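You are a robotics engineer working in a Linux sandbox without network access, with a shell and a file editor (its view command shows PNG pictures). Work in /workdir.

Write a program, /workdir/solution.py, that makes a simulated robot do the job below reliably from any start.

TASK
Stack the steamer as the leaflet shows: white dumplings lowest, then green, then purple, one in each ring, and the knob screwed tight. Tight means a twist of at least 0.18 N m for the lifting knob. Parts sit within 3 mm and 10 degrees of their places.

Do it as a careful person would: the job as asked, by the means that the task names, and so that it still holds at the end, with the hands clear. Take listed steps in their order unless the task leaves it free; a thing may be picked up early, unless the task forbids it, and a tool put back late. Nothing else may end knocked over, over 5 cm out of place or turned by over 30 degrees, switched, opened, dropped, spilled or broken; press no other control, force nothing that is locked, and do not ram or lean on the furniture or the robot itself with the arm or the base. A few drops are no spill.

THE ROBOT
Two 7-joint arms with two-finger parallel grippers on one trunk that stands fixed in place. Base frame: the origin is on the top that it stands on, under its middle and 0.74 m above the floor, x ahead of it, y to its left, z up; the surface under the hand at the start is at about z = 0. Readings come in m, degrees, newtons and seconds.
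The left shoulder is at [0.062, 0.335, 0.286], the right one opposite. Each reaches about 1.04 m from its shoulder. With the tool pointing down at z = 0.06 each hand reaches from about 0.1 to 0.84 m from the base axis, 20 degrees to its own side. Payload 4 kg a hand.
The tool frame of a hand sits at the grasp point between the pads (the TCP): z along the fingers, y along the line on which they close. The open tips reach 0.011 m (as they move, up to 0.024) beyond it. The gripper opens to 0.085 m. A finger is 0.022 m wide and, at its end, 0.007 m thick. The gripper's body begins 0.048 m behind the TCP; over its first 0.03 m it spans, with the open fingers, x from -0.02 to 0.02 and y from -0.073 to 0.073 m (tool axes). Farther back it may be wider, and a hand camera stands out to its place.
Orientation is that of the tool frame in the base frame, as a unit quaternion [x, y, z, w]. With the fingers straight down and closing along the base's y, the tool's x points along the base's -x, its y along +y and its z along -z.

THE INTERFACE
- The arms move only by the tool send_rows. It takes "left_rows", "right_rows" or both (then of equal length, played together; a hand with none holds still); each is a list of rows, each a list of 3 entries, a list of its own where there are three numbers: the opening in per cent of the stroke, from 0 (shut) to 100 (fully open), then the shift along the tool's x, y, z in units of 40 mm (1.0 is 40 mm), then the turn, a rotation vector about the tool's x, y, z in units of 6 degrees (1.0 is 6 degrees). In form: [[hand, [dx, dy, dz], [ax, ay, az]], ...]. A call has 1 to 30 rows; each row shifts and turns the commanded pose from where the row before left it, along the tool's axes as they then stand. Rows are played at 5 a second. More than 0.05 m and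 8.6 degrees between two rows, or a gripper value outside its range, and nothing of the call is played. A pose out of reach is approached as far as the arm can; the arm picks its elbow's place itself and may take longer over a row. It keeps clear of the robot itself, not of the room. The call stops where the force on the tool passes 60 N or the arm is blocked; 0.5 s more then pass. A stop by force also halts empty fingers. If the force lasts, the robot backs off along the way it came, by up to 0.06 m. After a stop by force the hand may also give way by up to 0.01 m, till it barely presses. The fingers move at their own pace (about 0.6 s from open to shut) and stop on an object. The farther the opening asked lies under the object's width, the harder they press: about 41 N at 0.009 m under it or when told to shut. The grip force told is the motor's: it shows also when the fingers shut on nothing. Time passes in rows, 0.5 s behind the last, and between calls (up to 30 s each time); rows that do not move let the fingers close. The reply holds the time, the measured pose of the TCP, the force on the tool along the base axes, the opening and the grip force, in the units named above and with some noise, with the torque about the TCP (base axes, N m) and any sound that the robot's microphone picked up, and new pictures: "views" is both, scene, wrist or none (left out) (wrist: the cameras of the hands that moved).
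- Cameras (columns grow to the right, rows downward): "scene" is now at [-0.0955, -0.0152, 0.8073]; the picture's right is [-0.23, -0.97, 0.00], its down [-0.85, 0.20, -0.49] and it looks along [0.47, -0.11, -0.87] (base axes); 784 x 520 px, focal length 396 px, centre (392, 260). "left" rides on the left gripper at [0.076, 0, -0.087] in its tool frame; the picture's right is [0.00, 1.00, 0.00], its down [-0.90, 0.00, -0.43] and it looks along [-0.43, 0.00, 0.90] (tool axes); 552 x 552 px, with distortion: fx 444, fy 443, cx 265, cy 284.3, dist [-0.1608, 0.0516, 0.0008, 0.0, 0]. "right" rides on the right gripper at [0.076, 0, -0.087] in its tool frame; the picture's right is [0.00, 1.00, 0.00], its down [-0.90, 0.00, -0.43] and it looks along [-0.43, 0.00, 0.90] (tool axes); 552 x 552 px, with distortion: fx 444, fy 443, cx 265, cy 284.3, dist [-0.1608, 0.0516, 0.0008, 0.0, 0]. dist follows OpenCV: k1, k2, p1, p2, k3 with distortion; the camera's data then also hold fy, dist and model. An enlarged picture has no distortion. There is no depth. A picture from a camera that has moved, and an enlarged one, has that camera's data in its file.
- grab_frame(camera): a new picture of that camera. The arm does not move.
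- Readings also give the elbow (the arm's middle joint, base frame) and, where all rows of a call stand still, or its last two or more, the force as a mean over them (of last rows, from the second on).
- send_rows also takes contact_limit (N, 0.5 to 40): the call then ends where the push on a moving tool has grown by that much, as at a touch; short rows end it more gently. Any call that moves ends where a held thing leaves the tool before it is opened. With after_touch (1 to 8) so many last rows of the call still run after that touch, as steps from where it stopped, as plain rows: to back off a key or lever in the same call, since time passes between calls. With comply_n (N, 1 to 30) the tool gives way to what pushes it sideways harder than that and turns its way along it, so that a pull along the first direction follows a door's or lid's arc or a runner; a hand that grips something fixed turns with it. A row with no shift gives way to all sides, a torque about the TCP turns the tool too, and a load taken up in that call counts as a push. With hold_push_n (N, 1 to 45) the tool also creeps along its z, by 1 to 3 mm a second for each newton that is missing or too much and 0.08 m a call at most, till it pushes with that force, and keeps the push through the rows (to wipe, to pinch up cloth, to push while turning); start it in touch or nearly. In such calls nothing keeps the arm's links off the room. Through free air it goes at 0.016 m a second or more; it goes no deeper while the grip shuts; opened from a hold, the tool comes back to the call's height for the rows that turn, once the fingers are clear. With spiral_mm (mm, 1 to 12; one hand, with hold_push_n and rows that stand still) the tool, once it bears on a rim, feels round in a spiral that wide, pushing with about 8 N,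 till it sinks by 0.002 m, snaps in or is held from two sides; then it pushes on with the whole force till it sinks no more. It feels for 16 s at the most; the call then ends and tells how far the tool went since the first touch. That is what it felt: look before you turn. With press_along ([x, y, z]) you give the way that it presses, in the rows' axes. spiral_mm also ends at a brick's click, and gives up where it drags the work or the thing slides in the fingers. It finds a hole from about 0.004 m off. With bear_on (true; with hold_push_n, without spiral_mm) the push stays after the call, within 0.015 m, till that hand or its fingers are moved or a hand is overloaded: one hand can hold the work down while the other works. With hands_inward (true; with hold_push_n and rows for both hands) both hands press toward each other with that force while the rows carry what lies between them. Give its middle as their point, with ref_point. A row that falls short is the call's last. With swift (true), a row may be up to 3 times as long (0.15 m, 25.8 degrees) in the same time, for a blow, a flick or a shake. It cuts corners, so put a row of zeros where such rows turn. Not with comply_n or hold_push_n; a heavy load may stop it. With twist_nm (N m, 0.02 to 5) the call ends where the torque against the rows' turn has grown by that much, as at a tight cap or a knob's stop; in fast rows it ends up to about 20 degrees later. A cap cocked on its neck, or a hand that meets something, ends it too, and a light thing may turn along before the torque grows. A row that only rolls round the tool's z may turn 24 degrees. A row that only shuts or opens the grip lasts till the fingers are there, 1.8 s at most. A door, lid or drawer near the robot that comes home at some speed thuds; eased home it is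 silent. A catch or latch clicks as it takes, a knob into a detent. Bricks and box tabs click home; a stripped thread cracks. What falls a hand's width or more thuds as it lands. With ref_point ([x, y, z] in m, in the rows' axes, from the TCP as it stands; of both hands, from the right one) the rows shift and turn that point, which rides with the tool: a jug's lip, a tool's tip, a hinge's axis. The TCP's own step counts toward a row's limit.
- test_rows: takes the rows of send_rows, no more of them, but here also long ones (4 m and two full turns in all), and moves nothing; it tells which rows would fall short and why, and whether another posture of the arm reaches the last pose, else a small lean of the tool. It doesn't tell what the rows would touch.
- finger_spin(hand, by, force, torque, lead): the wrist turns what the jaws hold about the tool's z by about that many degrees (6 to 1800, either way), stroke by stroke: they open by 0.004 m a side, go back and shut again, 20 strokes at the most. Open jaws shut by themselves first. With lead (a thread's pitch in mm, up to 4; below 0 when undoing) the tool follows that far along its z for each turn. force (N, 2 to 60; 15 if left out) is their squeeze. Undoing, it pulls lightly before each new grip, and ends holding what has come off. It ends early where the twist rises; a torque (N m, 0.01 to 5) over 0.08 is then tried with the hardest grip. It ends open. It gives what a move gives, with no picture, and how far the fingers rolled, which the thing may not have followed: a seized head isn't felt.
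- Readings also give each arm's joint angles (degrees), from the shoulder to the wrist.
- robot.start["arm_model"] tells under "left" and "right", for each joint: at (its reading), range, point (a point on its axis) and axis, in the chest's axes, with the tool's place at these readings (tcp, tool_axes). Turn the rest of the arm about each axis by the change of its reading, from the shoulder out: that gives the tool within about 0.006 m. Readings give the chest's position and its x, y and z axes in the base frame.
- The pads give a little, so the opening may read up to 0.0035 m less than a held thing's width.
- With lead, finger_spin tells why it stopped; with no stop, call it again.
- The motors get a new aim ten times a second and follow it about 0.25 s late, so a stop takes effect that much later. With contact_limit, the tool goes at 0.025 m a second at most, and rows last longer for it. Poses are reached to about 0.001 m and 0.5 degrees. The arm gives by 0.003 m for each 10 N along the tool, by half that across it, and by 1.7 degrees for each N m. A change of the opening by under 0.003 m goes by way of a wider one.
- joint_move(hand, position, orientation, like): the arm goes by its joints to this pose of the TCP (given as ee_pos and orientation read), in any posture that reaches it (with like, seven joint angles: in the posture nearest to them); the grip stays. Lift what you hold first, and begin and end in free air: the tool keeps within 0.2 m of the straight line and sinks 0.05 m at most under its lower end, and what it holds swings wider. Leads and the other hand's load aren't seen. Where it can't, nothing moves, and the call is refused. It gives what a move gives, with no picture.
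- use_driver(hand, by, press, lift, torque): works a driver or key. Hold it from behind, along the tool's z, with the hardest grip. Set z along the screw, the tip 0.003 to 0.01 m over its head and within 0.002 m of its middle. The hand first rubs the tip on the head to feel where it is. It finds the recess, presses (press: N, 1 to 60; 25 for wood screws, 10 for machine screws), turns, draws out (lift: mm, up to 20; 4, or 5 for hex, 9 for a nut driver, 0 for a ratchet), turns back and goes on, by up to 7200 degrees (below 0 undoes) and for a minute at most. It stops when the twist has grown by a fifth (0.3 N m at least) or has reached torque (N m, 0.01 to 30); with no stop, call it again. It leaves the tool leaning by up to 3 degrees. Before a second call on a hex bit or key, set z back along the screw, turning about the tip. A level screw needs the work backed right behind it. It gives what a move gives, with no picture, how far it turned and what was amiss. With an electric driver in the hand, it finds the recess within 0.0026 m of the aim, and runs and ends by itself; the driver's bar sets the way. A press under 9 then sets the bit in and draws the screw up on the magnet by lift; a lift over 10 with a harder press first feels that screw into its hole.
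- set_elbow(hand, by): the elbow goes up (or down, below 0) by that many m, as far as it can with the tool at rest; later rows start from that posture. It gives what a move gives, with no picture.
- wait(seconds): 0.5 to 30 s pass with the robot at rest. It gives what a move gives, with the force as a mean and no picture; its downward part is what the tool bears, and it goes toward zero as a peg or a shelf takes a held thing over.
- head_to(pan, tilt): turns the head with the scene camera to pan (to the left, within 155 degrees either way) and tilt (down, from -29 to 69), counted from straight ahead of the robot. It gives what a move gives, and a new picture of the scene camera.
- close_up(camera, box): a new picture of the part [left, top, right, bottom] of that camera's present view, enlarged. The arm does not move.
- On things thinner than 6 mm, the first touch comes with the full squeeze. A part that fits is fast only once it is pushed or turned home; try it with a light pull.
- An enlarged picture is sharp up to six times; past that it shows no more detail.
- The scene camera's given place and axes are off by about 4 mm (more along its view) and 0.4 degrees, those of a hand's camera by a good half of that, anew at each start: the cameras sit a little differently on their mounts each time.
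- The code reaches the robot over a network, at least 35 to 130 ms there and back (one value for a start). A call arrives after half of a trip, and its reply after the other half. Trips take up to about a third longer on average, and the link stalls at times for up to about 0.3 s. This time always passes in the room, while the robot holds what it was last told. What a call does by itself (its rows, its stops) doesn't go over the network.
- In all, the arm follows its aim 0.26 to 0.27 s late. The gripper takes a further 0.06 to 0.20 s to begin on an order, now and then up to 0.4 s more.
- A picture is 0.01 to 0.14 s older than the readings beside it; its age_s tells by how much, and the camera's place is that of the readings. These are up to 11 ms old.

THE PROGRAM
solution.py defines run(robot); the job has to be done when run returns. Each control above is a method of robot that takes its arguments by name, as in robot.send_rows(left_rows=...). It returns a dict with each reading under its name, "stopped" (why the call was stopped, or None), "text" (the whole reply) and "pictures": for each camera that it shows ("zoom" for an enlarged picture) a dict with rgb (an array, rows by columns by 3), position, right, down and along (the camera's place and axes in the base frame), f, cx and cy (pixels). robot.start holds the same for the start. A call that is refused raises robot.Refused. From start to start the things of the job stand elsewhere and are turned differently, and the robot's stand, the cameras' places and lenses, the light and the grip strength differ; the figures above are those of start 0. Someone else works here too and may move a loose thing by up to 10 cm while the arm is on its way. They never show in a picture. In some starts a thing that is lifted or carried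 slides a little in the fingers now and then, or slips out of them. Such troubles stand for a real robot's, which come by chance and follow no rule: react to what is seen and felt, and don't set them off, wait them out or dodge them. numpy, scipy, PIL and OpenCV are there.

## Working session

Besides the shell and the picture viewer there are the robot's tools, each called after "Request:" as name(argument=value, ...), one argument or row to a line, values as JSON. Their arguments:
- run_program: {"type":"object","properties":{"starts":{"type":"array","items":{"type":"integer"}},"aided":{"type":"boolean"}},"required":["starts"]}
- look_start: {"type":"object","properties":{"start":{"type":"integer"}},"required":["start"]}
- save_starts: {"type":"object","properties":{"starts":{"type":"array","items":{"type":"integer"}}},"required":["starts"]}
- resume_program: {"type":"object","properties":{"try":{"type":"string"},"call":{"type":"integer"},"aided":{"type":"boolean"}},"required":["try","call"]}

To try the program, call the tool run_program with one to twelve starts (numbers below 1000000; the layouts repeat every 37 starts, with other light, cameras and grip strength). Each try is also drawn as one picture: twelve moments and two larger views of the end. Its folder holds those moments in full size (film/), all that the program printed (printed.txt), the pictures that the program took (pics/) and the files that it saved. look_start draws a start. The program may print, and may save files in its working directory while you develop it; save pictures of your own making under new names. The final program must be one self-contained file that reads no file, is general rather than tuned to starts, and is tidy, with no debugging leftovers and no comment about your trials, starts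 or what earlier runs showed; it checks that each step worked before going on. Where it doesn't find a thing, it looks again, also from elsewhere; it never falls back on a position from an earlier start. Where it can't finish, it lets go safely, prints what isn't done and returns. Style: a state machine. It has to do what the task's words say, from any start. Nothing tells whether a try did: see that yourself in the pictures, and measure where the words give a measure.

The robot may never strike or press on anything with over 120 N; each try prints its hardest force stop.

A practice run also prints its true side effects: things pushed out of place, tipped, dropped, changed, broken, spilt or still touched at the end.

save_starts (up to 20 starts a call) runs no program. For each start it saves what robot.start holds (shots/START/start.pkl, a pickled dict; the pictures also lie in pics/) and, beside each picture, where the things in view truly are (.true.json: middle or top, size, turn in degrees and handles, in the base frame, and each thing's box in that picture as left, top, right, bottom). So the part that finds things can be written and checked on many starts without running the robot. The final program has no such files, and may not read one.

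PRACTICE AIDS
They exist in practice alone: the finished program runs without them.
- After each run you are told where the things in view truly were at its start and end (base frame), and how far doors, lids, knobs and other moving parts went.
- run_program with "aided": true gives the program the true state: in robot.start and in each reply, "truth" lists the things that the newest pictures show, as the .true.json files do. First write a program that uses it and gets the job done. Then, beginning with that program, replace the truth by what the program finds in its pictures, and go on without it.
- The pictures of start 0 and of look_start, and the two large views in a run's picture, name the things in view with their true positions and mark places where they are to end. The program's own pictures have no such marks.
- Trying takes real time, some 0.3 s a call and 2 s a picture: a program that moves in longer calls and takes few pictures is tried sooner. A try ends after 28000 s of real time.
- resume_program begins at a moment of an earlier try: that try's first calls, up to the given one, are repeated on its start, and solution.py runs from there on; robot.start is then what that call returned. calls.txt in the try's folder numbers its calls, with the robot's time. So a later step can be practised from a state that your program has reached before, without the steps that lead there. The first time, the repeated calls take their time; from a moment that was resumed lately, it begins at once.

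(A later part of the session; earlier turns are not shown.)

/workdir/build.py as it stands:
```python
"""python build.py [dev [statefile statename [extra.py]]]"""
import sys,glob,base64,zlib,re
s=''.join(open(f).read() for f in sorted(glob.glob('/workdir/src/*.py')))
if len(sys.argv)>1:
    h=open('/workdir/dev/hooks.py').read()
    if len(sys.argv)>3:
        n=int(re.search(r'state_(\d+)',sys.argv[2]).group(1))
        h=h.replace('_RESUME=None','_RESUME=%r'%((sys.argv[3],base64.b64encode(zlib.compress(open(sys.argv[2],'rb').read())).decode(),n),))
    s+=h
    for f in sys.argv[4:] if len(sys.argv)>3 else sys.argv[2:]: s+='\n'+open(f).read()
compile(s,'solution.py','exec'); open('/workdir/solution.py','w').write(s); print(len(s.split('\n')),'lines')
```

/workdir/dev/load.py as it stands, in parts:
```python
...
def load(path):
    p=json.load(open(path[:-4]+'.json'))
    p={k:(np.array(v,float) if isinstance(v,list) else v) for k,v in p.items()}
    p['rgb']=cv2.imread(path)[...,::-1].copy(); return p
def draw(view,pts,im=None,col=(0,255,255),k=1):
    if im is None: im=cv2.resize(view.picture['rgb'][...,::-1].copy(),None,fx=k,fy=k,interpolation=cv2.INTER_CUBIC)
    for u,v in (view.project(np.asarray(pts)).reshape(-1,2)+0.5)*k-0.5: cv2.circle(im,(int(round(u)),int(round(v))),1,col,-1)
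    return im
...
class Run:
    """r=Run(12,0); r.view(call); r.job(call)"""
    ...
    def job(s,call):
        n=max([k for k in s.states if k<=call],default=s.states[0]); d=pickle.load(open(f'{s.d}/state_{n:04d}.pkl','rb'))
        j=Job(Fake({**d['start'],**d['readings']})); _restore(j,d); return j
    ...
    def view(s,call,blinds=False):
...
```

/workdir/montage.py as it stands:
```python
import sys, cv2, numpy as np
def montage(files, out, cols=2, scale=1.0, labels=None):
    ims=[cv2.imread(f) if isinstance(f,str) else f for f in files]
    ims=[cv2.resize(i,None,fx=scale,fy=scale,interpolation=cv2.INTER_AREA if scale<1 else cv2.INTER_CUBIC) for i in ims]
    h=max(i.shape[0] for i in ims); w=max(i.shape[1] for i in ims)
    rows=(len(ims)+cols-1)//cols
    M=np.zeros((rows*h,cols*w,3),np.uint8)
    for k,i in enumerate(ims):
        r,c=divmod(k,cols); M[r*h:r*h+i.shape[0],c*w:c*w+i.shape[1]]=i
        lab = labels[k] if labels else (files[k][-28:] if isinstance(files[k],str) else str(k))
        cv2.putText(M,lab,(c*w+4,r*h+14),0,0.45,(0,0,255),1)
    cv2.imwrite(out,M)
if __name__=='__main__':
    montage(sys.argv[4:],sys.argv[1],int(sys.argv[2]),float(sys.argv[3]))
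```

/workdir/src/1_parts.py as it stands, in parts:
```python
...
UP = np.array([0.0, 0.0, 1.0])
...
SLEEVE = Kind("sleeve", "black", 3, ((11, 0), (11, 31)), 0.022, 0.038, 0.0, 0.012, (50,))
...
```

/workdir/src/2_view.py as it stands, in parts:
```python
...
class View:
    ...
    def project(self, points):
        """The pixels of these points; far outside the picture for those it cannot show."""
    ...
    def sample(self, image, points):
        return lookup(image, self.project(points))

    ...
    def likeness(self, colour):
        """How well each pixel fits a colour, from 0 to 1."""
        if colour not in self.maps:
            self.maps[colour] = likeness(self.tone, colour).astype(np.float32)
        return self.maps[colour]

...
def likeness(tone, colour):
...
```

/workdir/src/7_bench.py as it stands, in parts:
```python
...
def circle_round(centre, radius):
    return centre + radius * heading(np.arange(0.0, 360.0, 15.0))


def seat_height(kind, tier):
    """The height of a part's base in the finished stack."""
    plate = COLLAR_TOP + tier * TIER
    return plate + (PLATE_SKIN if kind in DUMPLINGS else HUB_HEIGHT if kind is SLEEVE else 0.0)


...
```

```bash
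cd /workdir; python build.py dev; cat notable.py; cat dev/load.py | head -80
```

```text
2336 lines
import sys,re,glob
import numpy as np
for d in sys.argv[1:]:
  for f in sorted(glob.glob(f'/workdir/runs/{int(d):03d}_*/printed.txt' if d.isdigit() else d+'/printed.txt')):
    print('==',f.split('/')[-2]); last=''; pick=''; felt=[]
    for l in open(f):
        l=l.rstrip(); s=l.strip()
        if not s: continue
        if s.startswith('['): last=s
        if s.startswith('pick'): pick=' '.join(s.split()[1:3])
        show=False
        if s.startswith('['): show=any(w in s for w in ('recover','search','give_up','put_aside'))
        elif s.startswith('sight'):
            m=re.search(r' d \[([^\]]*)\]',s); show='False' in s or np.hypot(*map(float,m.group(1).split()))>6
        elif s.startswith('felt'): 
            v=s.split()[1]; show=(v!='None' and abs(float(v))>1.6) or (v=='None' and 'set_in' in last)
        elif s.startswith('stacked'): show='loose on it []' not in s or max([0]+eval(re.search(r'offs (\[[^\]]*\])',s).group(1)))>1.9
        elif s.startswith('c '): show=('stopped in' in s and 'TOUCH' not in s) or 'OUT' in s or 'sound' in s or 'finger_spin' in s or ('TOUCH' in s and 'grasp' in last) or 'joint_move' in s
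        elif s.startswith('held'): 
            m=re.search(r'\[([^\]]*)\]',s); show='False' in s or np.linalg.norm(list(map(float,m.group(1).split())))>1.5
        elif s.startswith('pick'): show='ASIDE' in s or float(re.search(r'cost (\S+)',s).group(1))>10
        elif s.startswith(('mount','cpu')): show=False
        elif s.startswith('stand'): show='take_stock' in last and not s.endswith("3, 'white ': 4, 'green ': 4, 'purple': 4, 'sleeve': 3, 'knob': 1}") or 'search' in last
        else: show=True
        if show: print('  ',('' if s.startswith('[') else last.split(']')[-1].strip()+' '+pick+' |'),re.sub(r' +',' ',s)[:200])
import glob,json,pickle,time,sys,os
for _f in sorted(glob.glob('/workdir/src/*.py')): exec(compile(open(_f).read(),_f,'exec'))
np.set_printoptions(precision=4,suppress=True,linewidth=200)
def load(path):
    p=json.load(open(path[:-4]+'.json'))
    p={k:(np.array(v,float) if isinstance(v,list) else v) for k,v in p.items()}
    p['rgb']=cv2.imread(path)[...,::-1].copy(); return p
def draw(view,pts,im=None,col=(0,255,255),k=1):
    if im is None: im=cv2.resize(view.picture['rgb'][...,::-1].copy(),None,fx=k,fy=k,interpolation=cv2.INTER_CUBIC)
    for u,v in (view.project(np.asarray(pts)).reshape(-1,2)+0.5)*k-0.5: cv2.circle(im,(int(round(u)),int(round(v))),1,col,-1)
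    return im
sys.path.insert(0,'/workdir')
from montage import montage
_h=open('/workdir/dev/hooks.py').read(); exec(_h[_h.index('_KINDS='):_h.index('_RESUME=None')])
class Fake:
    class Refused(Exception): pass
    def __init__(s,st): s.start=st
class Run:
    """r=Run(12,0); r.view(call); r.job(call)"""
    def __init__(s,n,start):
        s.d=f'/workdir/runs/{n:03d}_start{start}'
        calls=[l.split() for l in open(s.d+'/calls.txt') if l[0].isdigit()]
        s.calls=[int(c[0]) for c in calls if c[-1] in('grab_frame','close_up','head_to')]
        files=sorted(f for f in glob.glob(s.d+'/pics/*.png') if '/000_' not in f)
        s.calls=s.calls[-len(files):] if files else []
        s.files=dict(zip(s.calls,files)); s.states=sorted(int(f[-8:-4]) for f in glob.glob(s.d+'/state_*.pkl'))
        s.meta={p[0]:p for p in pickle.load(open(s.d+'/pics.pkl','rb'))} if os.path.exists(s.d+'/pics.pkl') else {}
    def job(s,call):
        n=max([k for k in s.states if k<=call],default=s.states[0]); d=pickle.load(open(f'{s.d}/state_{n:04d}.pkl','rb'))
        j=Job(Fake({**d['start'],**d['readings']})); _restore(j,d); return j
    def camera(s,call):
        k=s.calls.index(call)
        while 'zoom' in s.files[s.calls[k]]: k-=1
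        return s.files[s.calls[k]][:-4].split('_')[-1]
    def view(s,call,blinds=False):
        j=s.job(call); c=s.camera(call); pic=load(s.files[call])
        if call in s.meta: rb=s.meta[call][3]
        else: rb=()
        if c!='scene' and len(rb):
            nh=len(hand_spheres(0.05)); k=len(TRUNK)+11+(0 if c=='left' else nh+14+11); H=rb[k:k+nh,:3]
            z=(H[-10]-H[-1]); z/=np.linalg.norm(z); tcp=H[-10]+0.112*z; x=H[-7]-tcp+0.098*z; x/=np.linalg.norm(x)
            pic['position']=tcp+np.column_stack([x,np.cross(z,x),z])@CAMERA_PLACE
        return View(pic,j.body.mounts[c],j.body.tints[c],rb,j.bench.blinds() if blinds else ())
    def truth(s,call): return s.meta[call][2]
    def show(s,calls,cols=4,scale=0.7,out='tmp/m1.png'): montage([s.files[c] for c in calls],out,cols,scale,[str(c) for c in calls])
```

Request:
run_program(
  starts=[0,3,5,12,7,9],
  aided=true,
)

```text
start 0: the program ran to its end; ended at 753 s after 451 calls; force stops 0; side effects: none; picture: runs/020_start0/film.png
truly, at the start (base frame, m): steamer stand middle [0.334, -0.107, 0.093], turned 169.0 degrees; steaming plate middle [0.466, 0.262, 0.013], turned -70.0 degrees; white dumpling middle [0.131, -0.131, 0.015], turned 96.0 degrees; white dumpling middle [0.39, -0.513, 0.015], turned -65.0 degrees; white dumpling middle [0.334, -0.258, 0.019], turned -141.0 degrees; white dumpling middle [0.56, -0.396, 0.015], turned 139.0 degrees; spacer sleeve middle [0.474, -0.07, 0.016], turned 18.0 degrees; steaming plate middle [0.466, 0.096, 0.013], turned -35.0 degrees; green dumpling middle [0.177, -0.338, 0.015], turned -18.0 degrees; green dumpling middle [0.525, -0.163, 0.015], turned -148.0 degrees; green dumpling middle [0.388, -0.427, 0.019],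 turned 103.0 degrees; green dumpling middle [0.446, -0.244, 0.019], turned 26.0 degrees; spacer sleeve middle [0.19, 0.137, 0.016], turned 124.0 degrees; steaming plate middle [0.3, 0.262, 0.013], turned -90.0 degrees; purple dumpling middle [0.269, -0.519, 0.015], turned -163.0 degrees; purple dumpling middle [0.123, -0.198, 0.015], turned 117.0 degrees
truly, at the end (base frame, m): steamer stand middle [0.334, -0.107, 0.093], turned 169.0 degrees; steaming plate middle [0.466, 0.262, 0.013], turned -70.0 degrees; white dumpling middle [0.344, -0.061, 0.046], turned 129.0 degrees; white dumpling middle [0.325, -0.152, 0.046], turned 155.0 degrees; white dumpling middle [0.379, -0.117, 0.046], turned 148.0 degrees; white dumpling middle [0.289, -0.096, 0.046], turned 106.0 degrees; spacer sleeve middle [0.334, -0.108, 0.061], turned -22.0 degrees; steaming plate middle [0.334, -0.107, 0.037], turned -102.0 degrees; green dumpling middle [0.177, -0.338, 0.015], turned -18.0 degrees; green dumpling middle [0.525, -0.163, 0.015], turned -148.0 degrees; green dumpling middle [0.388, -0.427, 0.019], turned 103.0 degrees; green dumpling middle [0.446, -0.244, 0.019], turned 26.0 degrees; spacer sleeve middle [0.19, 0.137, 0.016], turned 124.0 degrees; steaming plate middle [0.3, 0.262, 0.013], turned -90.0 degrees; purple dumpling middle [0.269, -0.519, 0.015], turned -163.0 degrees; purple dumpling middle [0.123, -0.198, 0.015], turned 117.0 degrees
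0.4601  0.2698] ('white du', [0.289, -0.096, 0.046], 106.0, 0)
[ 730.0] #439 grasp 
    sight 441 True [ 0.1892 -0.0441  0.    ] d [ 0.1112 -0.4014] ('white du', [0.289, -0.096, 0.046], 106.0, 0)
   c 443 send_rows left [0.1997, -0.0385, 0.0361] F [-0.4, 0.1, -0.1] M [0.01, 0.02, 0.0] op 0.0386 0.1  {'stops so far': 1} 
[ 736.7] #444 carry 
[ 736.7] #444 give_up 
Stopped: could not carry a part to its place.
   c 446 send_rows left [0.1996, -0.0388, 0.0402] F [-0.4, -0.1, -0.7] M [0.03, -0.02, 0.0] op 0.0205 40.9  {'stops so far': 1} 
   c 447 send_rows left [0.2002, -0.0386, 0.0359] F [0.2, 0.7, 0.6] M [-0.04, 0.0, 0.0] op 0.0205 41.0 stopped in row 7 (left hand): TOUCH {'stops so far': 1} 
    felt -0.1 off [0.4 0.2]
[ 745.3] #449 finish 
Not done: sleeve, plate, green dumpling, green dumpling, green dumpling, green dumpling, sleeve, plate, purple dumpling, purple dumpling, purple dumpling, purple dumpling, sleeve, knob.
                                                                                                                                                                                                                                                                                                                                                                                                                                                                                                                                                                                                                                                                                                                                                                                                                                                                                                                                                                                                                                                                                                                                                                                                                                                                                                                                                                                                                                                                                                                       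                                     
END stacked 5 clock 753.2 could not carry a part to its place

start 3: the program ran to its end; ended at 785 s after 482 calls; force stops 0; side effects: none; picture: runs/020_start3/film.png
truly, at the start (base frame, m): steamer stand middle [0.319, -0.199, 0.093], turned 88.0 degrees; steaming plate middle [0.466, 0.162, 0.013], turned -70.0 degrees; white dumpling middle [0.268, -0.348, 0.019], turned 60.0 degrees; white dumpling middle [0.504, -0.347, 0.019], turned 9.0 degrees; white dumpling middle [0.659, -0.491, 0.015], turned 132.0 degrees; white dumpling middle [0.307, -0.44, 0.019], turned 139.0 degrees; spacer sleeve middle [0.49, -0.159, 0.016], turned -126.0 degrees; steaming plate middle [0.466, -0.004, 0.013], turned -35.0 degrees; green dumpling middle [0.169, -0.35, 0.015], turned -175.0 degrees; green dumpling middle [0.512, -0.637, 0.015], turned 21.0 degrees; green dumpling middle [0.523, -0.278, 0.015], turned -103.0 degrees; spacer sleeve middle [0.197, -0.152, 0.016], turned -26.0 degrees; steaming plate middle [0.3, 0.162, 0.013], turned -90.0 degrees; purple dumpling middle [0.26, -0.582, 0.015], turned 86.0 degrees; purple dumpling middle [0.373, -0.439, 0.019], turned 25.0 degrees; purple dumpling middle [0.448, -0.513, 0.019], turned -84.0 degrees
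truly, at the end (base frame, m): steamer stand middle [0.32, -0.202, 0.093], turned 88.0 degrees; steaming plate middle [0.466, 0.162, 0.013], turned -70.0 degrees; white dumpling middle [0.364, -0.203, 0.046], turned 121.0 degrees; white dumpling middle [0.274, -0.202, 0.046], turned 67.0 degrees; white dumpling middle [0.317, -0.246, 0.046], turned -163.0 degrees; white dumpling middle [0.321, -0.157, 0.046], turned -118.0 degrees; spacer sleeve middle [0.319, -0.201, 0.061], turned -176.0 degrees; steaming plate middle [0.319, -0.201, 0.037], turned -92.0 degrees; green dumpling middle [0.169, -0.35, 0.015], turned -175.0 degrees; green dumpling middle [0.512, -0.637, 0.015], turned 21.0 degrees; green dumpling middle [0.087, -0.411, 0.015], turned -8.0 degrees; green dumpling middle [0.523, -0.278, 0.015], turned -103.0 degrees; spacer sleeve middle [0.197, -0.152, 0.016], turned -26.0 degrees; steaming plate middle [0.3, 0.162, 0.013], turned -90.0 degrees; purple dumpling middle [0.26, -0.582, 0.015], turned 86.0 degrees; purple dumpling middle [0.373, -0.439, 0.019], turned 25.0 degrees
21] ('white du', [0.321, -0.157, 0.046], -118.0, 0)
[ 760.5] #469 grasp 
    sight 471 True [ 0.3103 -0.0315  0.004 ] d [0.4751 0.097 ] ('white du', [0.321, -0.157, 0.046], -118.0, 0)
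   c 473 send_rows right [0.3165, -0.0424, 0.0403] F [-0.1, -0.9, -0.6] M [0.0, -0.03, 0.01] op 0.0382 0.0  {'stops so far': 1} 
[ 766.0] #474 carry 
[ 766.0] #474 give_up 
Stopped: could not carry a part to its place.
   c 476 send_rows right [0.3213, -0.0363, 0.0416] F [-0.7, -0.6, -0.6] M [-0.03, -0.01, 0.0] op 0.0205 25.8  {'stops so far': 1} 
   c 477 send_rows right [0.3211, -0.0363, 0.0401] F [-0.4, 0.4, -0.2] M [0.0, -0.01, -0.05] op 0.0205 26.3 stopped in row 4 (right hand): TOUCH {'stops so far': 1} 
    felt 3.8 off [ 0.  -0.2]
[ 774.6] #479 finish 
Not done: sleeve, plate, green dumpling, green dumpling, green dumpling, green dumpling, sleeve, plate, purple dumpling, purple dumpling, purple dumpling, purple dumpling, sleeve, knob.
                                                                                                                                                                                                                                                                                                                                                                                                                                                                                                                                                                                                                                                                                                                                                                                                                                                                                                                                                                                                                                                                                                                                                                                                                                                                                                                                                                                                                                                                                                                                                            
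END stacked 5 clock 784.5 could not carry a part to its place

start 5: the program ran to its end; ended at 838 s after 475 calls; force stops 0; side effects: none; picture: runs/020_start5/film.png
truly, at the start (base frame, m): steamer stand middle [0.401, 0.128, 0.093], turned -177.0 degrees; steaming plate middle [0.416, 0.512, 0.013], turned -70.0 degrees; white dumpling middle [0.512, -0.09, 0.015], turned -167.0 degrees; white dumpling middle [0.366, -0.253, 0.015], turned -38.0 degrees; white dumpling middle [0.195, -0.092, 0.019], turned -43.0 degrees; white dumpling middle [0.499, -0.272, 0.015], turned -140.0 degrees; spacer sleeve middle [0.143, 0.346, 0.016], turned 105.0 degrees; steaming plate middle [0.416, 0.346, 0.013], turned -35.0 degrees; green dumpling middle [0.073, -0.166, 0.015], turned 158.0 degrees; green dumpling middle [0.509, -0.185, 0.015], turned -41.0 degrees; green dumpling middle [0.309, -0.052, 0.019], turned -154.0 degrees; green dumpling middle [0.27, -0.258, 0.015], turned -18.0 degrees; spacer sleeve middle [0.139, 0.114, 0.016], turned -73.0 degrees; steaming plate middle [0.25, 0.512, 0.013], turned -90.0 degrees; purple dumpling middle [0.22, -0.158, 0.019], turned 169.0 degrees; purple dumpling middle [0.393, -0.005, 0.019], turned -28.0 degrees
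truly, at the end (base frame, m): steamer stand middle [0.401, 0.128, 0.093], turned -177.0 degrees; steaming plate middle [0.416, 0.512, 0.013], turned -70.0 degrees; white dumpling middle [0.403, 0.085, 0.046], turned -105.0 degrees; white dumpling middle [0.445, 0.133, 0.046], turned -42.0 degrees; white dumpling middle [0.355, 0.128, 0.046], turned 138.0 degrees; white dumpling middle [0.397, 0.176, 0.046], turned -69.0 degrees; spacer sleeve middle [0.143, 0.346, 0.016], turned 105.0 degrees; steaming plate middle [0.401, 0.129, 0.037], turned -87.0 degrees; green dumpling middle [0.073, -0.166, 0.015], turned 158.0 degrees; green dumpling middle [0.509, -0.185, 0.015], turned -41.0 degrees; green dumpling middle [0.309, -0.052, 0.019], turned -154.0 degrees; green dumpling middle [0.27, -0.258, 0.015], turned -18.0 degrees; spacer sleeve middle [0.401, 0.129, 0.061], turned -86.0 degrees; steaming plate middle [0.25, 0.512, 0.013], turned -90.0 degrees; purple dumpling middle [0.22, -0.158, 0.019], turned 169.0 degrees; purple dumpling middle [0.393, -0.005, 0.019], turned -28.0 degrees
 #460 approach 
    sight 463 True [0.2711 0.0748 0.    ] d [0.4212 0.0698] ('white du', [0.355, 0.128, 0.046], 138.0, 0)
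[ 814.0] #463 grasp 
    sight 465 True [0.2715 0.0745 0.    ] d [ 0.3619 -0.2946] ('white du', [0.355, 0.128, 0.046], 138.0, 0)
   c 467 send_rows right [0.2809, 0.0691, 0.0365] F [0.4, -0.7, -0.4] M [0.0, 0.03, 0.0] op 0.0377 0.1  {} 
[ 820.5] #468 carry 
[ 820.5] #468 give_up 
Stopped: could not carry a part to its place.
   c 470 send_rows right [0.2783, 0.0688, 0.042] F [0.5, 0.4, -0.9] M [0.0, 0.02, 0.02] op 0.0216 21.9  {} 
   c 471 send_rows right [0.278, 0.07, 0.0365] F [0.4, -0.2, -0.1] M [-0.02, 0.03, 0.01] op 0.0216 21.2 stopped in row 7 (right hand): TOUCH {} 
    felt 0.1 off [0.2 1.2]
[ 829.3] #473 finish 
Not done: sleeve, plate, green dumpling, green dumpling, green dumpling, green dumpling, sleeve, plate, purple dumpling, purple dumpling, purple dumpling, purple dumpling, sleeve, knob.
                                                                                                                                                                                                                                                                                                                                                                                                                                                                                                                                                                                                                                                                                                                                                                                                                                                                                                                                                                                                                                                                                                                                                                                                                                                                                                                                                                                                                                                                                                                                                            
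END stacked 5 clock 837.6 could not carry a part to its place

start 12: the program ran to its end; ended at 970 s after 582 calls; force stops 0; side effects: none; picture: runs/020_start12/film.png
truly, at the start (base frame, m): steamer stand middle [0.344, -0.016, 0.093], turned -85.0 degrees; steaming plate middle [0.466, 0.362, 0.013], turned -70.0 degrees; white dumpling middle [0.178, -0.147, 0.015], turned -92.0 degrees; white dumpling middle [0.411, -0.145, 0.019], turned -120.0 degrees; white dumpling middle [0.522, -0.445, 0.015], turned -126.0 degrees; white dumpling middle [0.612, -0.299, 0.015], turned 94.0 degrees; spacer sleeve middle [0.479, 0.018, 0.016], turned -175.0 degrees; steaming plate middle [0.466, 0.196, 0.013], turned -35.0 degrees; green dumpling middle [0.175, 0.011, 0.015], turned 162.0 degrees; green dumpling middle [0.522, -0.076, 0.015], turned 38.0 degrees; green dumpling middle [0.218, -0.4, 0.015], turned 139.0 degrees; green dumpling middle [0.534, -0.016, 0.015], turned -92.0 degrees; spacer sleeve middle [0.143, -0.055, 0.016], turned -155.0 degrees; steaming plate middle [0.3, 0.362, 0.013], turned -90.0 degrees; purple dumpling middle [0.486, -0.303, 0.019], turned 21.0 degrees; purple dumpling middle [0.326, -0.144, 0.019], turned 29.0 degrees
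truly, at the end (base frame, m): steamer stand middle [0.344, -0.016, 0.093], turned -85.0 degrees; steaming plate middle [0.344, -0.016, 0.132], turned -86.0 degrees; white dumpling middle [0.297, -0.019, 0.046], turned -20.0 degrees; white dumpling middle [0.348, -0.062, 0.046], turned 68.0 degrees; steaming plate middle [0.344, -0.016, 0.084], turned -86.0 degrees; green dumpling middle [0.347, -0.061, 0.094], turned 166.0 degrees; green dumpling middle [0.299, -0.018, 0.094], turned 13.0 degrees; green dumpling middle [0.39, -0.013, 0.094], turned 108.0 degrees; spacer sleeve middle [0.344, -0.016, 0.108], turned 179.0 degrees; steaming plate middle [0.344, -0.016, 0.037], turned -176.0 degrees; purple dumpling middle [0.341, 0.03, 0.142], turned -20.0 degrees; purple dumpling middle [0.347, -0.06, 0.142], turned 24.0 degrees; purple dumpling middle [0.298, -0.019, 0.142], turned -103.0 degrees; purple dumpling middle [0.39, -0.012, 0.142], turned -92.0 degrees; spacer sleeve middle [0.344, -0.015, 0.156], turned 134.0 degrees; lifting knob middle [0.344, -0.016, 0.184], turned -121.0 degrees
ue grew by the amount asked {} 
   c 570 send_rows right [0.3437, -0.016, 0.1994] F [-1.4, -6.2, 21.9] M [-0.13, 0.15, 0.15] op 0.0333 34.3  {} 
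   c 571 send_rows right [0.3436, -0.0159, 0.1994] F [-1.8, -5.8, 20.7] M [-0.04, 0.23, 0.15] op 0.0333 33.6  {} 
   c 572 send_rows right [0.3437, -0.016, 0.1993] F [-2.1, -5.4, 20.0] M [0.01, 0.05, 0.24] op 0.0333 34.0  {} 
   c 573 send_rows right [0.3436, -0.0159, 0.1993] F [-1.1, -4.7, 21.1] M [-0.06, 0.1, 0.22] op 0.0333 34.8  {} 
   c 574 send_rows right [0.3436, -0.0159, 0.1992] F [-3.1, -5.0, 20.3] M [-0.11, 0.25, 0.35] op 0.0333 34.6  {} 
   c 575 send_rows right [0.3436, -0.0159, 0.1991] F [-1.5, -5.3, 19.9] M [-0.08, 0.01, 0.39] op 0.0333 34.7  {} 
    knob height 578 0.17135718438911102
[ 964.2] #579 inspect 
    stacked 19 stand [ 0.344  -0.0153  0.    ] 4.0 offs [1.3, 0.6, 0.7, 0.4] loose on it []
[ 966.0] #581 choose 
[ 966.0] #581 finish 
The steamer is stacked and its knob is tight.
                                                                                                                                                                                                                                                                                                                                                                                                                                                                                                                                                                                                                                                                                                                                                                                                                                                                                                                                                                                                                                                                                                                                                                                                                                                                                                                                                                                                                                                                                                                                                            
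END stacked 19 clock 970.2 a part slipped

start 7: the program ran to its end; ended at 848 s after 540 calls; force stops 0; side effects: none; picture: runs/020_start7/film.png
truly, at the start (base frame, m): steamer stand middle [0.363, -0.016, 0.093], turned -88.0 degrees; steaming plate middle [0.466, 0.362, 0.013], turned -70.0 degrees; white dumpling middle [0.414, -0.241, 0.019], turned -31.0 degrees; white dumpling middle [0.508, -0.446, 0.015], turned -59.0 degrees; white dumpling middle [0.513, -0.055, 0.015], turned -43.0 degrees; white dumpling middle [0.467, -0.164, 0.019], turned 19.0 degrees; spacer sleeve middle [0.284, 0.2, 0.02], turned 162.0 degrees; steaming plate middle [0.466, 0.196, 0.013], turned -35.0 degrees; green dumpling middle [0.233, -0.07, 0.015], turned -51.0 degrees; green dumpling middle [0.334, -0.146, 0.019], turned -127.0 degrees; green dumpling middle [0.378, -0.417, 0.015], turned -115.0 degrees; green dumpling middle [0.18, -0.28, 0.015], turned -72.0 degrees; spacer sleeve middle [0.207, 0.07, 0.016], turned -98.0 degrees; steaming plate middle [0.3, 0.362, 0.013], turned -90.0 degrees; purple dumpling middle [0.514, 0.045, 0.015], turned -131.0 degrees; purple dumpling middle [0.167, -0.164, 0.015], turned -122.0 degrees
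truly, at the end (base frame, m): steamer stand middle [0.355, -0.022, 0.093], turned -88.0 degrees; steaming plate middle [0.355, -0.022, 0.132], turned 2.0 degrees; white dumpling middle [0.357, -0.067, 0.046], turned -89.0 degrees; white dumpling middle [0.31, -0.024, 0.046], turned 62.0 degrees; steaming plate middle [0.355, -0.022, 0.084], turned -87.0 degrees; green dumpling middle [0.311, -0.024, 0.094], turned -137.0 degrees; steaming plate middle [0.356, -0.022, 0.037], turned -178.0 degrees; purple dumpling middle [0.355, -0.068, 0.142], turned -114.0 degrees; purple dumpling middle [0.308, -0.024, 0.142], turned -32.0 degrees; purple dumpling middle [0.401, -0.02, 0.142], turned -72.0 degrees; purple dumpling middle [0.354, 0.023, 0.142], turned 126.0 degrees; spacer sleeve middle [0.355, -0.022, 0.156], turned 72.0 degrees; lifting knob middle [0.209, 0.003, 0.012], turned -159.0 degrees
.0356 37.8 stopped in row 1 (right hand): it sank and bears again, or is held fro {'the right tool went since the first touch': [0.0028, 0.0016, -0.0059]} 
[ 830.0] #533 recover stopped in row 1 (right hand): it sank and bears again, or is held from two sides; the commanded pose is now the measured one
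[ 830.0] #533 give_up 
Stopped: could not go on after this: stopped in row 1 (right hand): it sank and bears again, or is held from two sides; the commanded pose is now the measured one.
   c 535 send_rows right [0.2092, 0.0018, 0.0374] F [0.1, 0.5, -0.2] M [-0.02, 0.01, -0.03] op 0.0356 37.6  {} 
   c 536 send_rows right [0.2085, 0.0031, 0.0329] F [-0.6, 0.7, -0.4] M [0.01, 0.03, -0.01] op 0.0356 38.0 stopped in row 6 (right hand): TOUCH {} 
    felt 0.1 off [-0.9  0.2]
[ 839.3] #538 finish 
Not done: knob.
                                                                                                                                                                                                                                                                                                                                                                                                                                                                                                                                                                                                                                                                                                                                                                                                                                                                                                                                                                                                                                                                                                                                                                                                                                                                                                                                                                                                                                                                                                                                                            
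END stacked 18 clock 847.9 could not go on after this: stopped in row 1 (right hand): it sank and bears again, or is held from two sides; the commanded pose is now the measured one

start 9: the program ran to its end; ended at 1015 s after 606 calls; force stops 0; side effects: none; picture: runs/020_start9/film.png
truly, at the start (base frame, m): steamer stand middle [0.364, 0.146, 0.093], turned 8.0 degrees; steaming plate middle [0.466, 0.512, 0.013], turned -70.0 degrees; white dumpling middle [0.558, -0.229, 0.015], turned 161.0 degrees; white dumpling middle [0.411, -0.181, 0.019], turned -59.0 degrees; white dumpling middle [0.52, 0.169, 0.015], turned -5.0 degrees; white dumpling middle [0.467, -0.29, 0.015], turned 41.0 degrees; spacer sleeve middle [0.228, 0.387, 0.02], turned 73.0 degrees; steaming plate middle [0.466, 0.346, 0.013], turned -35.0 degrees; green dumpling middle [0.261, -0.172, 0.019], turned -143.0 degrees; green dumpling middle [0.201, -0.02, 0.015], turned 103.0 degrees; green dumpling middle [0.556, -0.108, 0.015], turned 66.0 degrees; green dumpling middle [0.394, -0.088, 0.019], turned -10.0 degrees; spacer sleeve middle [0.157, 0.369, 0.016], turned -32.0 degrees; steaming plate middle [0.3, 0.512, 0.013], turned -90.0 degrees; purple dumpling middle [0.494, 0.105, 0.015], turned -13.0 degrees; purple dumpling middle [0.373, -0.306, 0.015], turned -84.0 degrees
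truly, at the end (base frame, m): steamer stand middle [0.364, 0.146, 0.093], turned 8.0 degrees; steaming plate middle [0.364, 0.146, 0.132], turned 7.0 degrees; white dumpling middle [0.318, 0.141, 0.046], turned 52.0 degrees; steaming plate middle [0.365, 0.146, 0.036], turned -82.0 degrees; green dumpling middle [0.318, 0.14, 0.094], turned 94.0 degrees; spacer sleeve middle [0.364, 0.146, 0.156], turned -40.0 degrees; steaming plate middle [0.364, 0.146, 0.084], turned -172.0 degrees; purple dumpling middle [0.372, 0.1, 0.142], turned -50.0 degrees; purple dumpling middle [0.319, 0.141, 0.142], turned 73.0 degrees; purple dumpling middle [0.358, 0.191, 0.142], turned -38.0 degrees; purple dumpling middle [0.411, 0.152, 0.142], turned -13.0 degrees; lifting knob middle [0.364, 0.146, 0.184], turned 59.0 degrees
0.1958] F [-5.0, 2.7, 20.6] M [0.06, 0.23, 0.18] op 0.0331 29.8  {} 
   c 591 send_rows left [0.3645, 0.1449, 0.1957] F [-3.3, 3.2, 20.2] M [0.15, 0.1, 0.21] op 0.0331 29.6  {} 
   c 592 send_rows left [0.3644, 0.1449, 0.1956] F [-4.8, 2.5, 19.9] M [0.11, 0.06, 0.29] op 0.0331 29.7  {} 
   c 593 send_rows left [0.3643, 0.1449, 0.1956] F [-3.6, 3.8, 19.6] M [0.13, 0.24, 0.32] op 0.0331 29.8  {} 
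   c 594 send_rows left [0.3643, 0.1448, 0.1955] F [-5.8, 1.1, 19.9] M [0.03, 0.06, 0.28] op 0.0331 29.9  {} 
   c 595 send_rows left [0.3641, 0.1449, 0.1955] F [-5.4, 1.5, 20.4] M [0.09, 0.26, 0.33] op 0.0331 29.5  {} 
   c 596 send_rows left [0.3641, 0.1449, 0.1954] F [-6.0, 2.1, 19.4] M [0.14, 0.06, 0.42] op 0.0331 29.8  {} 
    knob height 601 0.17206910221071556
[1006.1] #602 inspect 
    stacked 19 stand [0.3641 0.1457 0.    ] 7.4 offs [1.4, 0.8, 1.0, 1.5] loose on it []
[1007.9] #604 choose 
[1007.9] #604 finish 
The steamer is stacked and its knob is tight.
                                                                                                                                                                                                                                                                                                                                                                                                                                                                                                                                                                                                                                                                                                                                                                                                                                                                                                                                                                                                                                                                                                                                                                                                                                                                                                                                                                                                                                                                                                                                                            
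END stacked 19 clock 1014.9
```

```bash
cd /workdir; grep -n -m3 -B3 -A22 "pick.*sleeve" runs/020_start0/printed.txt | cut -c1-260 | head -70
```

```text
96-[ 276.2] #162 inspect 
97-    stacked 5 stand [ 0.3343 -0.1069  0.    ] 79.1 offs [1.6, 0.7, 1.5, 0.1] loose on it []
98-[ 279.9] #164 choose 
99:    pick right sleeve [ 0.4743 -0.0682  0.    ] grip [-30.  50.] cost 3.5   cpu 0.2
100-[ 279.9] #164 approach 
101-    sight 167 True [ 0.4738 -0.069   0.    ] d [-0.4862 -0.7951] ('spacer s', [0.474, -0.07, 0.016], 18.0, 0)
102-[ 283.9] #167 grasp 
103-    sight 169 True [ 0.4741 -0.0695  0.    ] d [ 0.3088 -0.4688] ('spacer s', [0.474, -0.07, 0.016], 18.0, 0)
104-   c 172 send_rows right [0.4644, -0.0642, 0.0357] F [-0.2, -0.9, -0.5] M [0.03, -0.02, 0.0] op 0.0381 0.1  {'stops so far': 1} 
105-[ 291.2] #173 carry 
106-[ 296.2] #176 thread_on 
107-   c 178 send_rows right [0.3314, -0.0965, 0.2224] F [-0.5, 0.1, -0.8] M [-0.03, 0.03, 0.0] op 0.0223 40.5  {'stops so far': 1} 
108-   c 179 send_rows right [0.3314, -0.0968, 0.2148] F [0.3, -0.5, 0.6] M [0.0, 0.01, 0.01] op 0.0223 40.5  {'stops so far': 1} 
109-    felt None off [ 0.6333 -0.2906]
110-   c 181 send_rows right [0.3315, -0.0967, 0.0851] F [-0.3, -0.4, -0.5] M [-0.01, -0.02, 0.04] op 0.0223 40.4  {'stops so far': 1} 
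111-   c 182 send_rows right [0.3311, -0.0966, 0.0806] F [-0.4, -0.4, 1.4] M [-0.02, 0.0, -0.03] op 0.0223 41.0 stopped in row 8 (right hand): TOUCH {'stops so far': 1} 
112-    felt 0.1 off [ 0.3333 -0.0906]
113-[ 312.9] #184 inspect 
114-    stacked 5 stand [ 0.3345 -0.1075  0.    ] 79.2 offs [1.6, 0.7, 0.0, 1.5] loose on it []
115-[ 327.6] #189 choose 
116:    pick left sleeve [ 0.5195 -0.0513  0.    ] grip [-75.  50.] cost 2.0   cpu 0.2
117-[ 327.6] #189 approach 
118-    sight 192 True [ 0.5197 -0.051   0.    ] d [0.1937 0.3647] ('green du', [0.525, -0.163, 0.015], -148.0, 0)
119-[ 331.5] #192 grasp 
120-    sight 194 True [ 0.5196 -0.0512  0.    ] d [-0.0665 -0.2327] ('green du', [0.525, -0.163, 0.015], -148.0, 0)
121-   c 196 send_rows left [0.5168, -0.0404, 0.0363] F [-0.5, -0.5, -0.1] M [0.0, 0.0, 0.01] op 0.0376 0.1  {'stops so far': 1} 
122-[ 337.9] #197 carry 
123-[ 343.1] #200 thread_on 
124-   c 204 send_rows left [0.3422, -0.0989, 0.2231] F [0.3, 0.0, 0.3] M [0.03, -0.01, 0.0] op 0.0217 40.7  {'stops so far': 1} 
125-   c 205 send_rows left [0.3423, -0.0991, 0.2157] F [0.0, 0.5, 0.5] M [0.0, -0.01, -0.01] op 0.0217 40.3  {'stops so far': 1} 
126-    felt None off [ 0.4539 -0.1072]
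127-   c 207 send_rows left [0.3414, -0.0993, 0.112] F [-0.3, -0.3, 0.2] M [0.0, -0.01, -0.03] op 0.0217 41.2 stopped in row 24 (left hand): TOUCH {'stops so far': 1} 
128-    felt 30.8 off [-0.4461 -0.3072]
129-   c 209 send_rows left [0.3423, -0.0992, 0.1124] F [0.9, 0.2, 1.2] M [-0.01, 0.04, -0.01] op 0.0217 40.8 stopped in row 3 (left hand): TOUCH {'stops so far': 1} 
130-    felt 31.2 off [ 0.4539 -0.2072]
131-   c 211 send_rows left [0.3412, -0.0982, 0.1122] F [-0.2, -0.7, 1.3] M [-0.02, -0.02, -0.04] op 0.0217 40.4 stopped in row 3 (left hand): TOUCH {'stops so far': 1} 
132-    felt 31.0 off [-0.0361  0.3027]
133-   c 213 send_rows left [0.3425, -0.0995, 0.1122] F [-0.4, -1.1, 1.7] M [0.02, 0.01, -0.02] op 0.0217 40.9 stopped in row 3 (left hand): TOUCH {'stops so far': 1} 
134-    felt 31.0 off [0.0795 0.0243]
135-   c 215 send_rows left [0.3409, -0.0981, 0.1122] F [0.3, 0.4, 0.6] M [0.0, -0.02, 0.01] op 0.0217 41.0 stopped in row 3 (left hand): TOUCH {'stops so far': 1} 
136-    felt 31.0 off [ 0.3066 -0.0437]
137-   c 217 send_rows left [0.3422, -0.1006, 0.1124] F [0.4, 0.0, 1.8] M [-0.04, 0.0, -0.03] op 0.0217 40.5 stopped in row 3 (left hand): TOUCH {'stops so far': 1} 
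138-    felt 31.2 off [-0.7563 -0.5055]
--
142-   c 223 send_rows left [0.199, -0.0386, 0.0362] F [0.1, 1.0, 1.0] M [0.0, -0.03, -0.01] op 0.0217 40.4 stopped in row 6 (left hand): TOUCH {'stops so far': 1} 
143-    felt -0.0 off [-0.709  -0.4646]
144-[ 387.8] #225 choose 
145:    pick left sleeve [ 0.1893 -0.0442  0.    ] grip [-150.   50.] cost 1.7   cpu 0.2
146-[ 387.8] #225 approach 
147-    sight 228 True [ 0.1895 -0.0444  0.    ] d [ 0.2156 -0.1475] ('white du', [0.289, -0.097, 0.046], 106.0, 0)
148-[ 389.4] #228 grasp 
149-    sight 230 True [ 0.1893 -0.0442  0.    ] d [-0.1392  0.2189] ('white du', [0.289, -0.097, 0.046], 106.0, 0)
150-   c 234 send_rows left [0.1991, -0.0385, 0.0347] F [-0.9, 0.2, 0.2] M [-0.01, -0.01, 0.0] op 0.0384 0.1  {'stops so far': 1} 
151-[ 397.2] #235 carry 
152-[ 401.8] #238 thread_on 
153-   c 243 send_rows left [0.3415, -0.0987, 0.2234] F [-0.7, 0.2, -0.4] M [0.01, 0.02, 0.0] op 0.0216 41.0  {'stops so far': 1} 
154-   c 244 send_rows left [0.3421, -0.0991, 0.2157] F [-0.9, 0.0, 0.2] M [-0.02, 0.02, -0.01] op 0.0216 40.8  {'stops so far': 1} 
155-    felt None off [ 0.1464 -0.2317]
156-   c 246 send_rows left [0.3418, -0.099, 0.112] F [0.0, 0.4, 1.0] M [0.01, 0.01, 0.0] op 0.0216 40.3 stopped in row 25 (left hand): TOUCH {'stops so far': 1} 
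157-    felt 31.1 off [-0.1536 -0.1317]
158-   c 248 send_rows left [0.342, -0.0991, 0.1118] F [-0.1, 0.4, 1.2] M [0.0, 0.04, -0.04] op 0.0216 40.3 stopped in row 3 (left hand): TOUCH {'stops so far': 1} 
159-    felt 30.9 off [ 0.0464 -0.2317]
160-   c 250 send_rows left [0.3413, -0.0984, 0.112] F [-0.9, 0.1, 0.8] M [-0.04, -0.01, -0.01] op 0.0216 41.0 stopped in row 3 (left hand): TOUCH {'stops so far': 1} 
161-    felt 31.1 off [-0.0346 -0.029 ]
162-   c 252 send_rows left [0.342, -0.0991, 0.1121] F [-0.1, 0.0, 1.8] M [-0.03, -0.01, -0.01] op 0.0216 40.5 stopped in row 3 (left hand): TOUCH {'stops so far': 1} 
163-    felt 31.2 off [-0.5363  0.3076]
164-   c 254 send_rows left [0.3409, -0.0979, 0.1118] F [0.1, 0.2, 1.4] M [0.0, -0.01, -0.01] op 0.0216 41.2 stopped in row 3 (left hand): TOUCH {'stops so far': 1} 
165-    felt 30.9 off [0.2175 0.018 ]
166-   c 256 send_rows left [0.3423, -0.0998, 0.1119] F [0.3, 0.7, -0.3] M [-0.02, -0.01, 0.0] op 0.0216 40.7 stopped in row 3 (left hand): TOUCH {'stops so far': 1} 
167-    felt 31.0 off [-0.78    0.1862]
```

```bash
cd /workdir; for s in 7 9 12; do python notable.py runs/020_start$s | cut -c1-230 | head -50; done
```

```text
== 020_start7
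   #27 take_stock  | stand [ 0.3636 -0.0165 0. ] 2.0 {'plate': 3, 'white ': 4, 'green ': 4, 'purple': 3, 'sleeve': 3, 'knob': 1}
   #259 inspect left green | stacked 9 stand [ 0.3641 -0.0155 0. ] 3.0 offs [1.7, 2.1] loose on it []
   #370 set_in_ring left purple | felt None off [-0.3305 -0.0421]
   #485 set_knob right knob | felt 6.5 off [-0.0867 -0.0491]
   #485 set_knob right knob | c 489 send_rows right [0.3628, -0.0155, 0.2105] F [3.1, 0.2, 0.1] M [-0.05, 0.12, 0.02] op 0.0356 38.0 stopped in row 1 (right hand): it sank and bears again, or is held fro {'the right tool went sinc
    [ 761.4] #489 recover stopped in row 1 (right hand): it sank and bears again, or is held from two sides; the commanded pose is now the measured one
   #492 set_knob right knob | felt 7.1 off [0.1133 0.2509]
   #492 set_knob right knob | c 498 send_rows right [0.36, -0.0178, 0.2105] F [0.7, 0.2, 0.0] M [-0.02, -0.05, -0.01] op 0.0356 37.6 stopped in row 1 (right hand): it sank and bears again, or is held fro {'the right tool went sinc
    [ 775.3] #498 recover stopped in row 1 (right hand): it sank and bears again, or is held from two sides; the commanded pose is now the measured one
   #501 set_knob right knob | felt 7.1 off [0.6133 0.5509]
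   #501 set_knob right knob | c 507 send_rows right [0.3644, -0.0122, 0.2129] F [-0.1, 0.0, 0.3] M [0.0, 0.01, 0.0] op 0.0356 37.7 stopped in row 1 (right hand): it sank and bears again, or is held fro {'the right tool went since 
    [ 787.1] #507 recover stopped in row 1 (right hand): it sank and bears again, or is held from two sides; the commanded pose is now the measured one
   #510 set_knob right knob | felt 6.8 off [-0.2867 0.5509]
   #510 set_knob right knob | c 515 send_rows right [0.3637, -0.0118, 0.2127] F [-0.5, 0.1, 1.2] M [-0.01, -0.02, -0.02] op 0.0356 37.5 stopped in row 1 (right hand): it sank and bears again, or is held fro {'the right tool went s
    [ 798.1] #515 recover stopped in row 1 (right hand): it sank and bears again, or is held from two sides; the commanded pose is now the measured one
   #518 set_knob right knob | felt 7.1 off [-0.8867 0.1509]
   #518 set_knob right knob | c 521 send_rows right [0.3658, -0.0141, 0.2128] F [0.0, 0.9, 0.7] M [0.04, 0.03, -0.02] op 0.0356 37.6 stopped in row 1 (right hand): it sank and bears again, or is held fro {'the right tool went sinc
    [ 807.7] #521 recover stopped in row 1 (right hand): it sank and bears again, or is held from two sides; the commanded pose is now the measured one
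   #524 set_knob right knob | felt 7.1 off [-0.2867 -0.7491]
   #524 set_knob right knob | c 527 send_rows right [0.3636, -0.012, 0.2127] F [-0.3, -0.7, 1.4] M [0.0, -0.01, -0.01] op 0.0356 38.0 stopped in row 1 (right hand): it sank and bears again, or is held fro {'the right tool went sin
    [ 820.7] #527 recover stopped in row 1 (right hand): it sank and bears again, or is held from two sides; the commanded pose is now the measured one
   #530 set_knob right knob | felt 7.2 off [0.4133 0.1509]
   #530 set_knob right knob | c 533 send_rows right [0.3651, -0.0134, 0.2126] F [-0.4, 0.2, -0.1] M [0.0, 0.0, -0.02] op 0.0356 37.8 stopped in row 1 (right hand): it sank and bears again, or is held fro {'the right tool went sinc
    [ 830.0] #533 recover stopped in row 1 (right hand): it sank and bears again, or is held from two sides; the commanded pose is now the measured one
    [ 830.0] #533 give_up
   #533 give_up right knob | Stopped: could not go on after this: stopped in row 1 (right hand): it sank and bears again, or is held from two sides; the commanded pose is now the measured one.
   #538 finish right knob | Not done: knob.
   #538 finish right knob | END stacked 18 clock 847.9 could not go on after this: stopped in row 1 (right hand): it sank and bears again, or is held from two sides; the commanded pose is now the measured one
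== 020_start9
   #28 take_stock  | stand [0.3637 0.1459 0. ] 8.4 {'plate': 3, 'white ': 4, 'green ': 4, 'purple': 4, 'sleeve': 2, 'knob': 1}
   #248 set_in_ring left green | felt None off [-0.3866 1.2935]
   #319 thread_on left sleeve | felt 73.4 off [0.1896 0.9011]
   #489 choose right knob | pick right knob [0.1562 0.3032 0. ] grip [165. 45.] cost 13.7 ASIDE cpu 3.5
    [ 796.5] #501 put_aside
   #527 screw_tight right knob | knob height 529 0.17778622560011004
   #527 screw_tight right knob | c 588 send_rows left [0.3646, 0.1451, 0.1959] F [0.6, 1.1, 0.5] M [-0.01, 0.08, -0.14] op 0.0336 29.7 stopped in row 18 (left hand): the torque grew by the amount asked {}
   #527 screw_tight right knob | knob height 601 0.17206910221071556
   #604 finish right knob | The steamer is stacked and its knob is tight.
   #604 finish right knob | END stacked 19 clock 1014.9
== 020_start12
   #280 grasp right green | sight 282 False [ 0.2179 -0.3995 0. ] d [0. 0.] ('green du', [0.228, -0.485, 0.015], 139.0, 0)
    [ 452.4] #282 search
   #282 search right green | stand [ 0.3443 -0.0155 0. ] 4.8 {'plate': 1, 'white ': 0, 'green ': 1, 'purple': 4, 'sleeve': 2, 'knob': 1}
   #366 carry right purple | c 368 send_rows right [0.3286, -0.1518, 0.1457] F [0.0, -0.2, 0.1] M [0.03, -0.02, -0.02] op 0.0337 0.0 stopped in row 7 (right hand): the held thing left the tool {}
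    [ 593.0] #368 recover a part slipped
   #389 set_in_ring right purple | felt None off [-0.2063 0.2 ]
   #508 screw_tight right knob | knob height 510 0.17816796661940737
   #508 screw_tight right knob | c 569 send_rows right [0.3437, -0.016, 0.1994] F [0.4, 0.2, 0.3] M [0.14, 0.13, -0.03] op 0.0333 34.4 stopped in row 8 (right hand): the torque grew by the amount asked {}
   #508 screw_tight right knob | knob height 578 0.17135718438911102
   #581 finish right knob | The steamer is stacked and its knob is tight.
   #581 finish right knob | END stacked 19 clock 970.2 a part slipped
```

```bash
cd /workdir; cat > tmp/a.py <<'E'
exec(open('dev/load.py').read())
files=[]
for s in (0,3,5,7,9,12):
    r=Run(20,s)
    import re
    log=open(r.d+'/printed.txt').read().split('\n')
    pick=''; n=0
    for i,l in enumerate(log):
        if l.strip().startswith('pick'): pick=l.split()[2]
        m=re.match(r'\[.*\] #(\d+) inspect',l)
        if m and pick=='sleeve' and n<2:
            nxt=next(int(re.match(r'\[.*\] #(\d+)',k).group(1)) for k in log[i+1:] if k.startswith('['))
            v=r.view(nxt); j=r.job(nxt); b=j.bench
            c=b.stand.at+(seat_height(SLEEVE,b.tiers-1)+SLEEVE.height)*UP
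            print(s,nxt,'tiers',b.tiers,v.sample(v.likeness('black'),circle_round(c,0.0088)).mean(),v.sample(v.tone,circle_round(c,0.0088)).mean(0))
            u,w=v.project(c).astype(int); im=draw(v,circle_round(c,0.0088),k=3)[3*(w-60):3*(w+60),3*(u-60):3*(u+60)]
            f=f'tmp/s_{s}_{nxt}.png'; cv2.imwrite(f,im); files.append(f); n+=1
montage(files,'tmp/m1.png',4,0.9)
E
python tmp/a.py
```

```text
0 189 tiers 1 0.4686874 [-0.1761  0.3156 -0.5687]
3 219 tiers 1 0.45442867 [-0.136   0.2691 -0.4427]
5 197 tiers 1 0.35607043 [-0.1341  0.2851 -0.3822]
7 190 tiers 1 0.99538344 [-0.1565  0.3057 -1.0297]
7 328 tiers 2 1.0 [-0.168   0.3098 -1.0299]
9 185 tiers 1 0.82984275 [-0.1567  0.2776 -0.9919]
9 334 tiers 2 0.994026 [-0.1713  0.3179 -0.8373]
12 190 tiers 1 0.97383213 [-0.1444  0.2785 -1.0296]
12 328 tiers 2 1.0 [-0.1762  0.3322 -1.0527]
```

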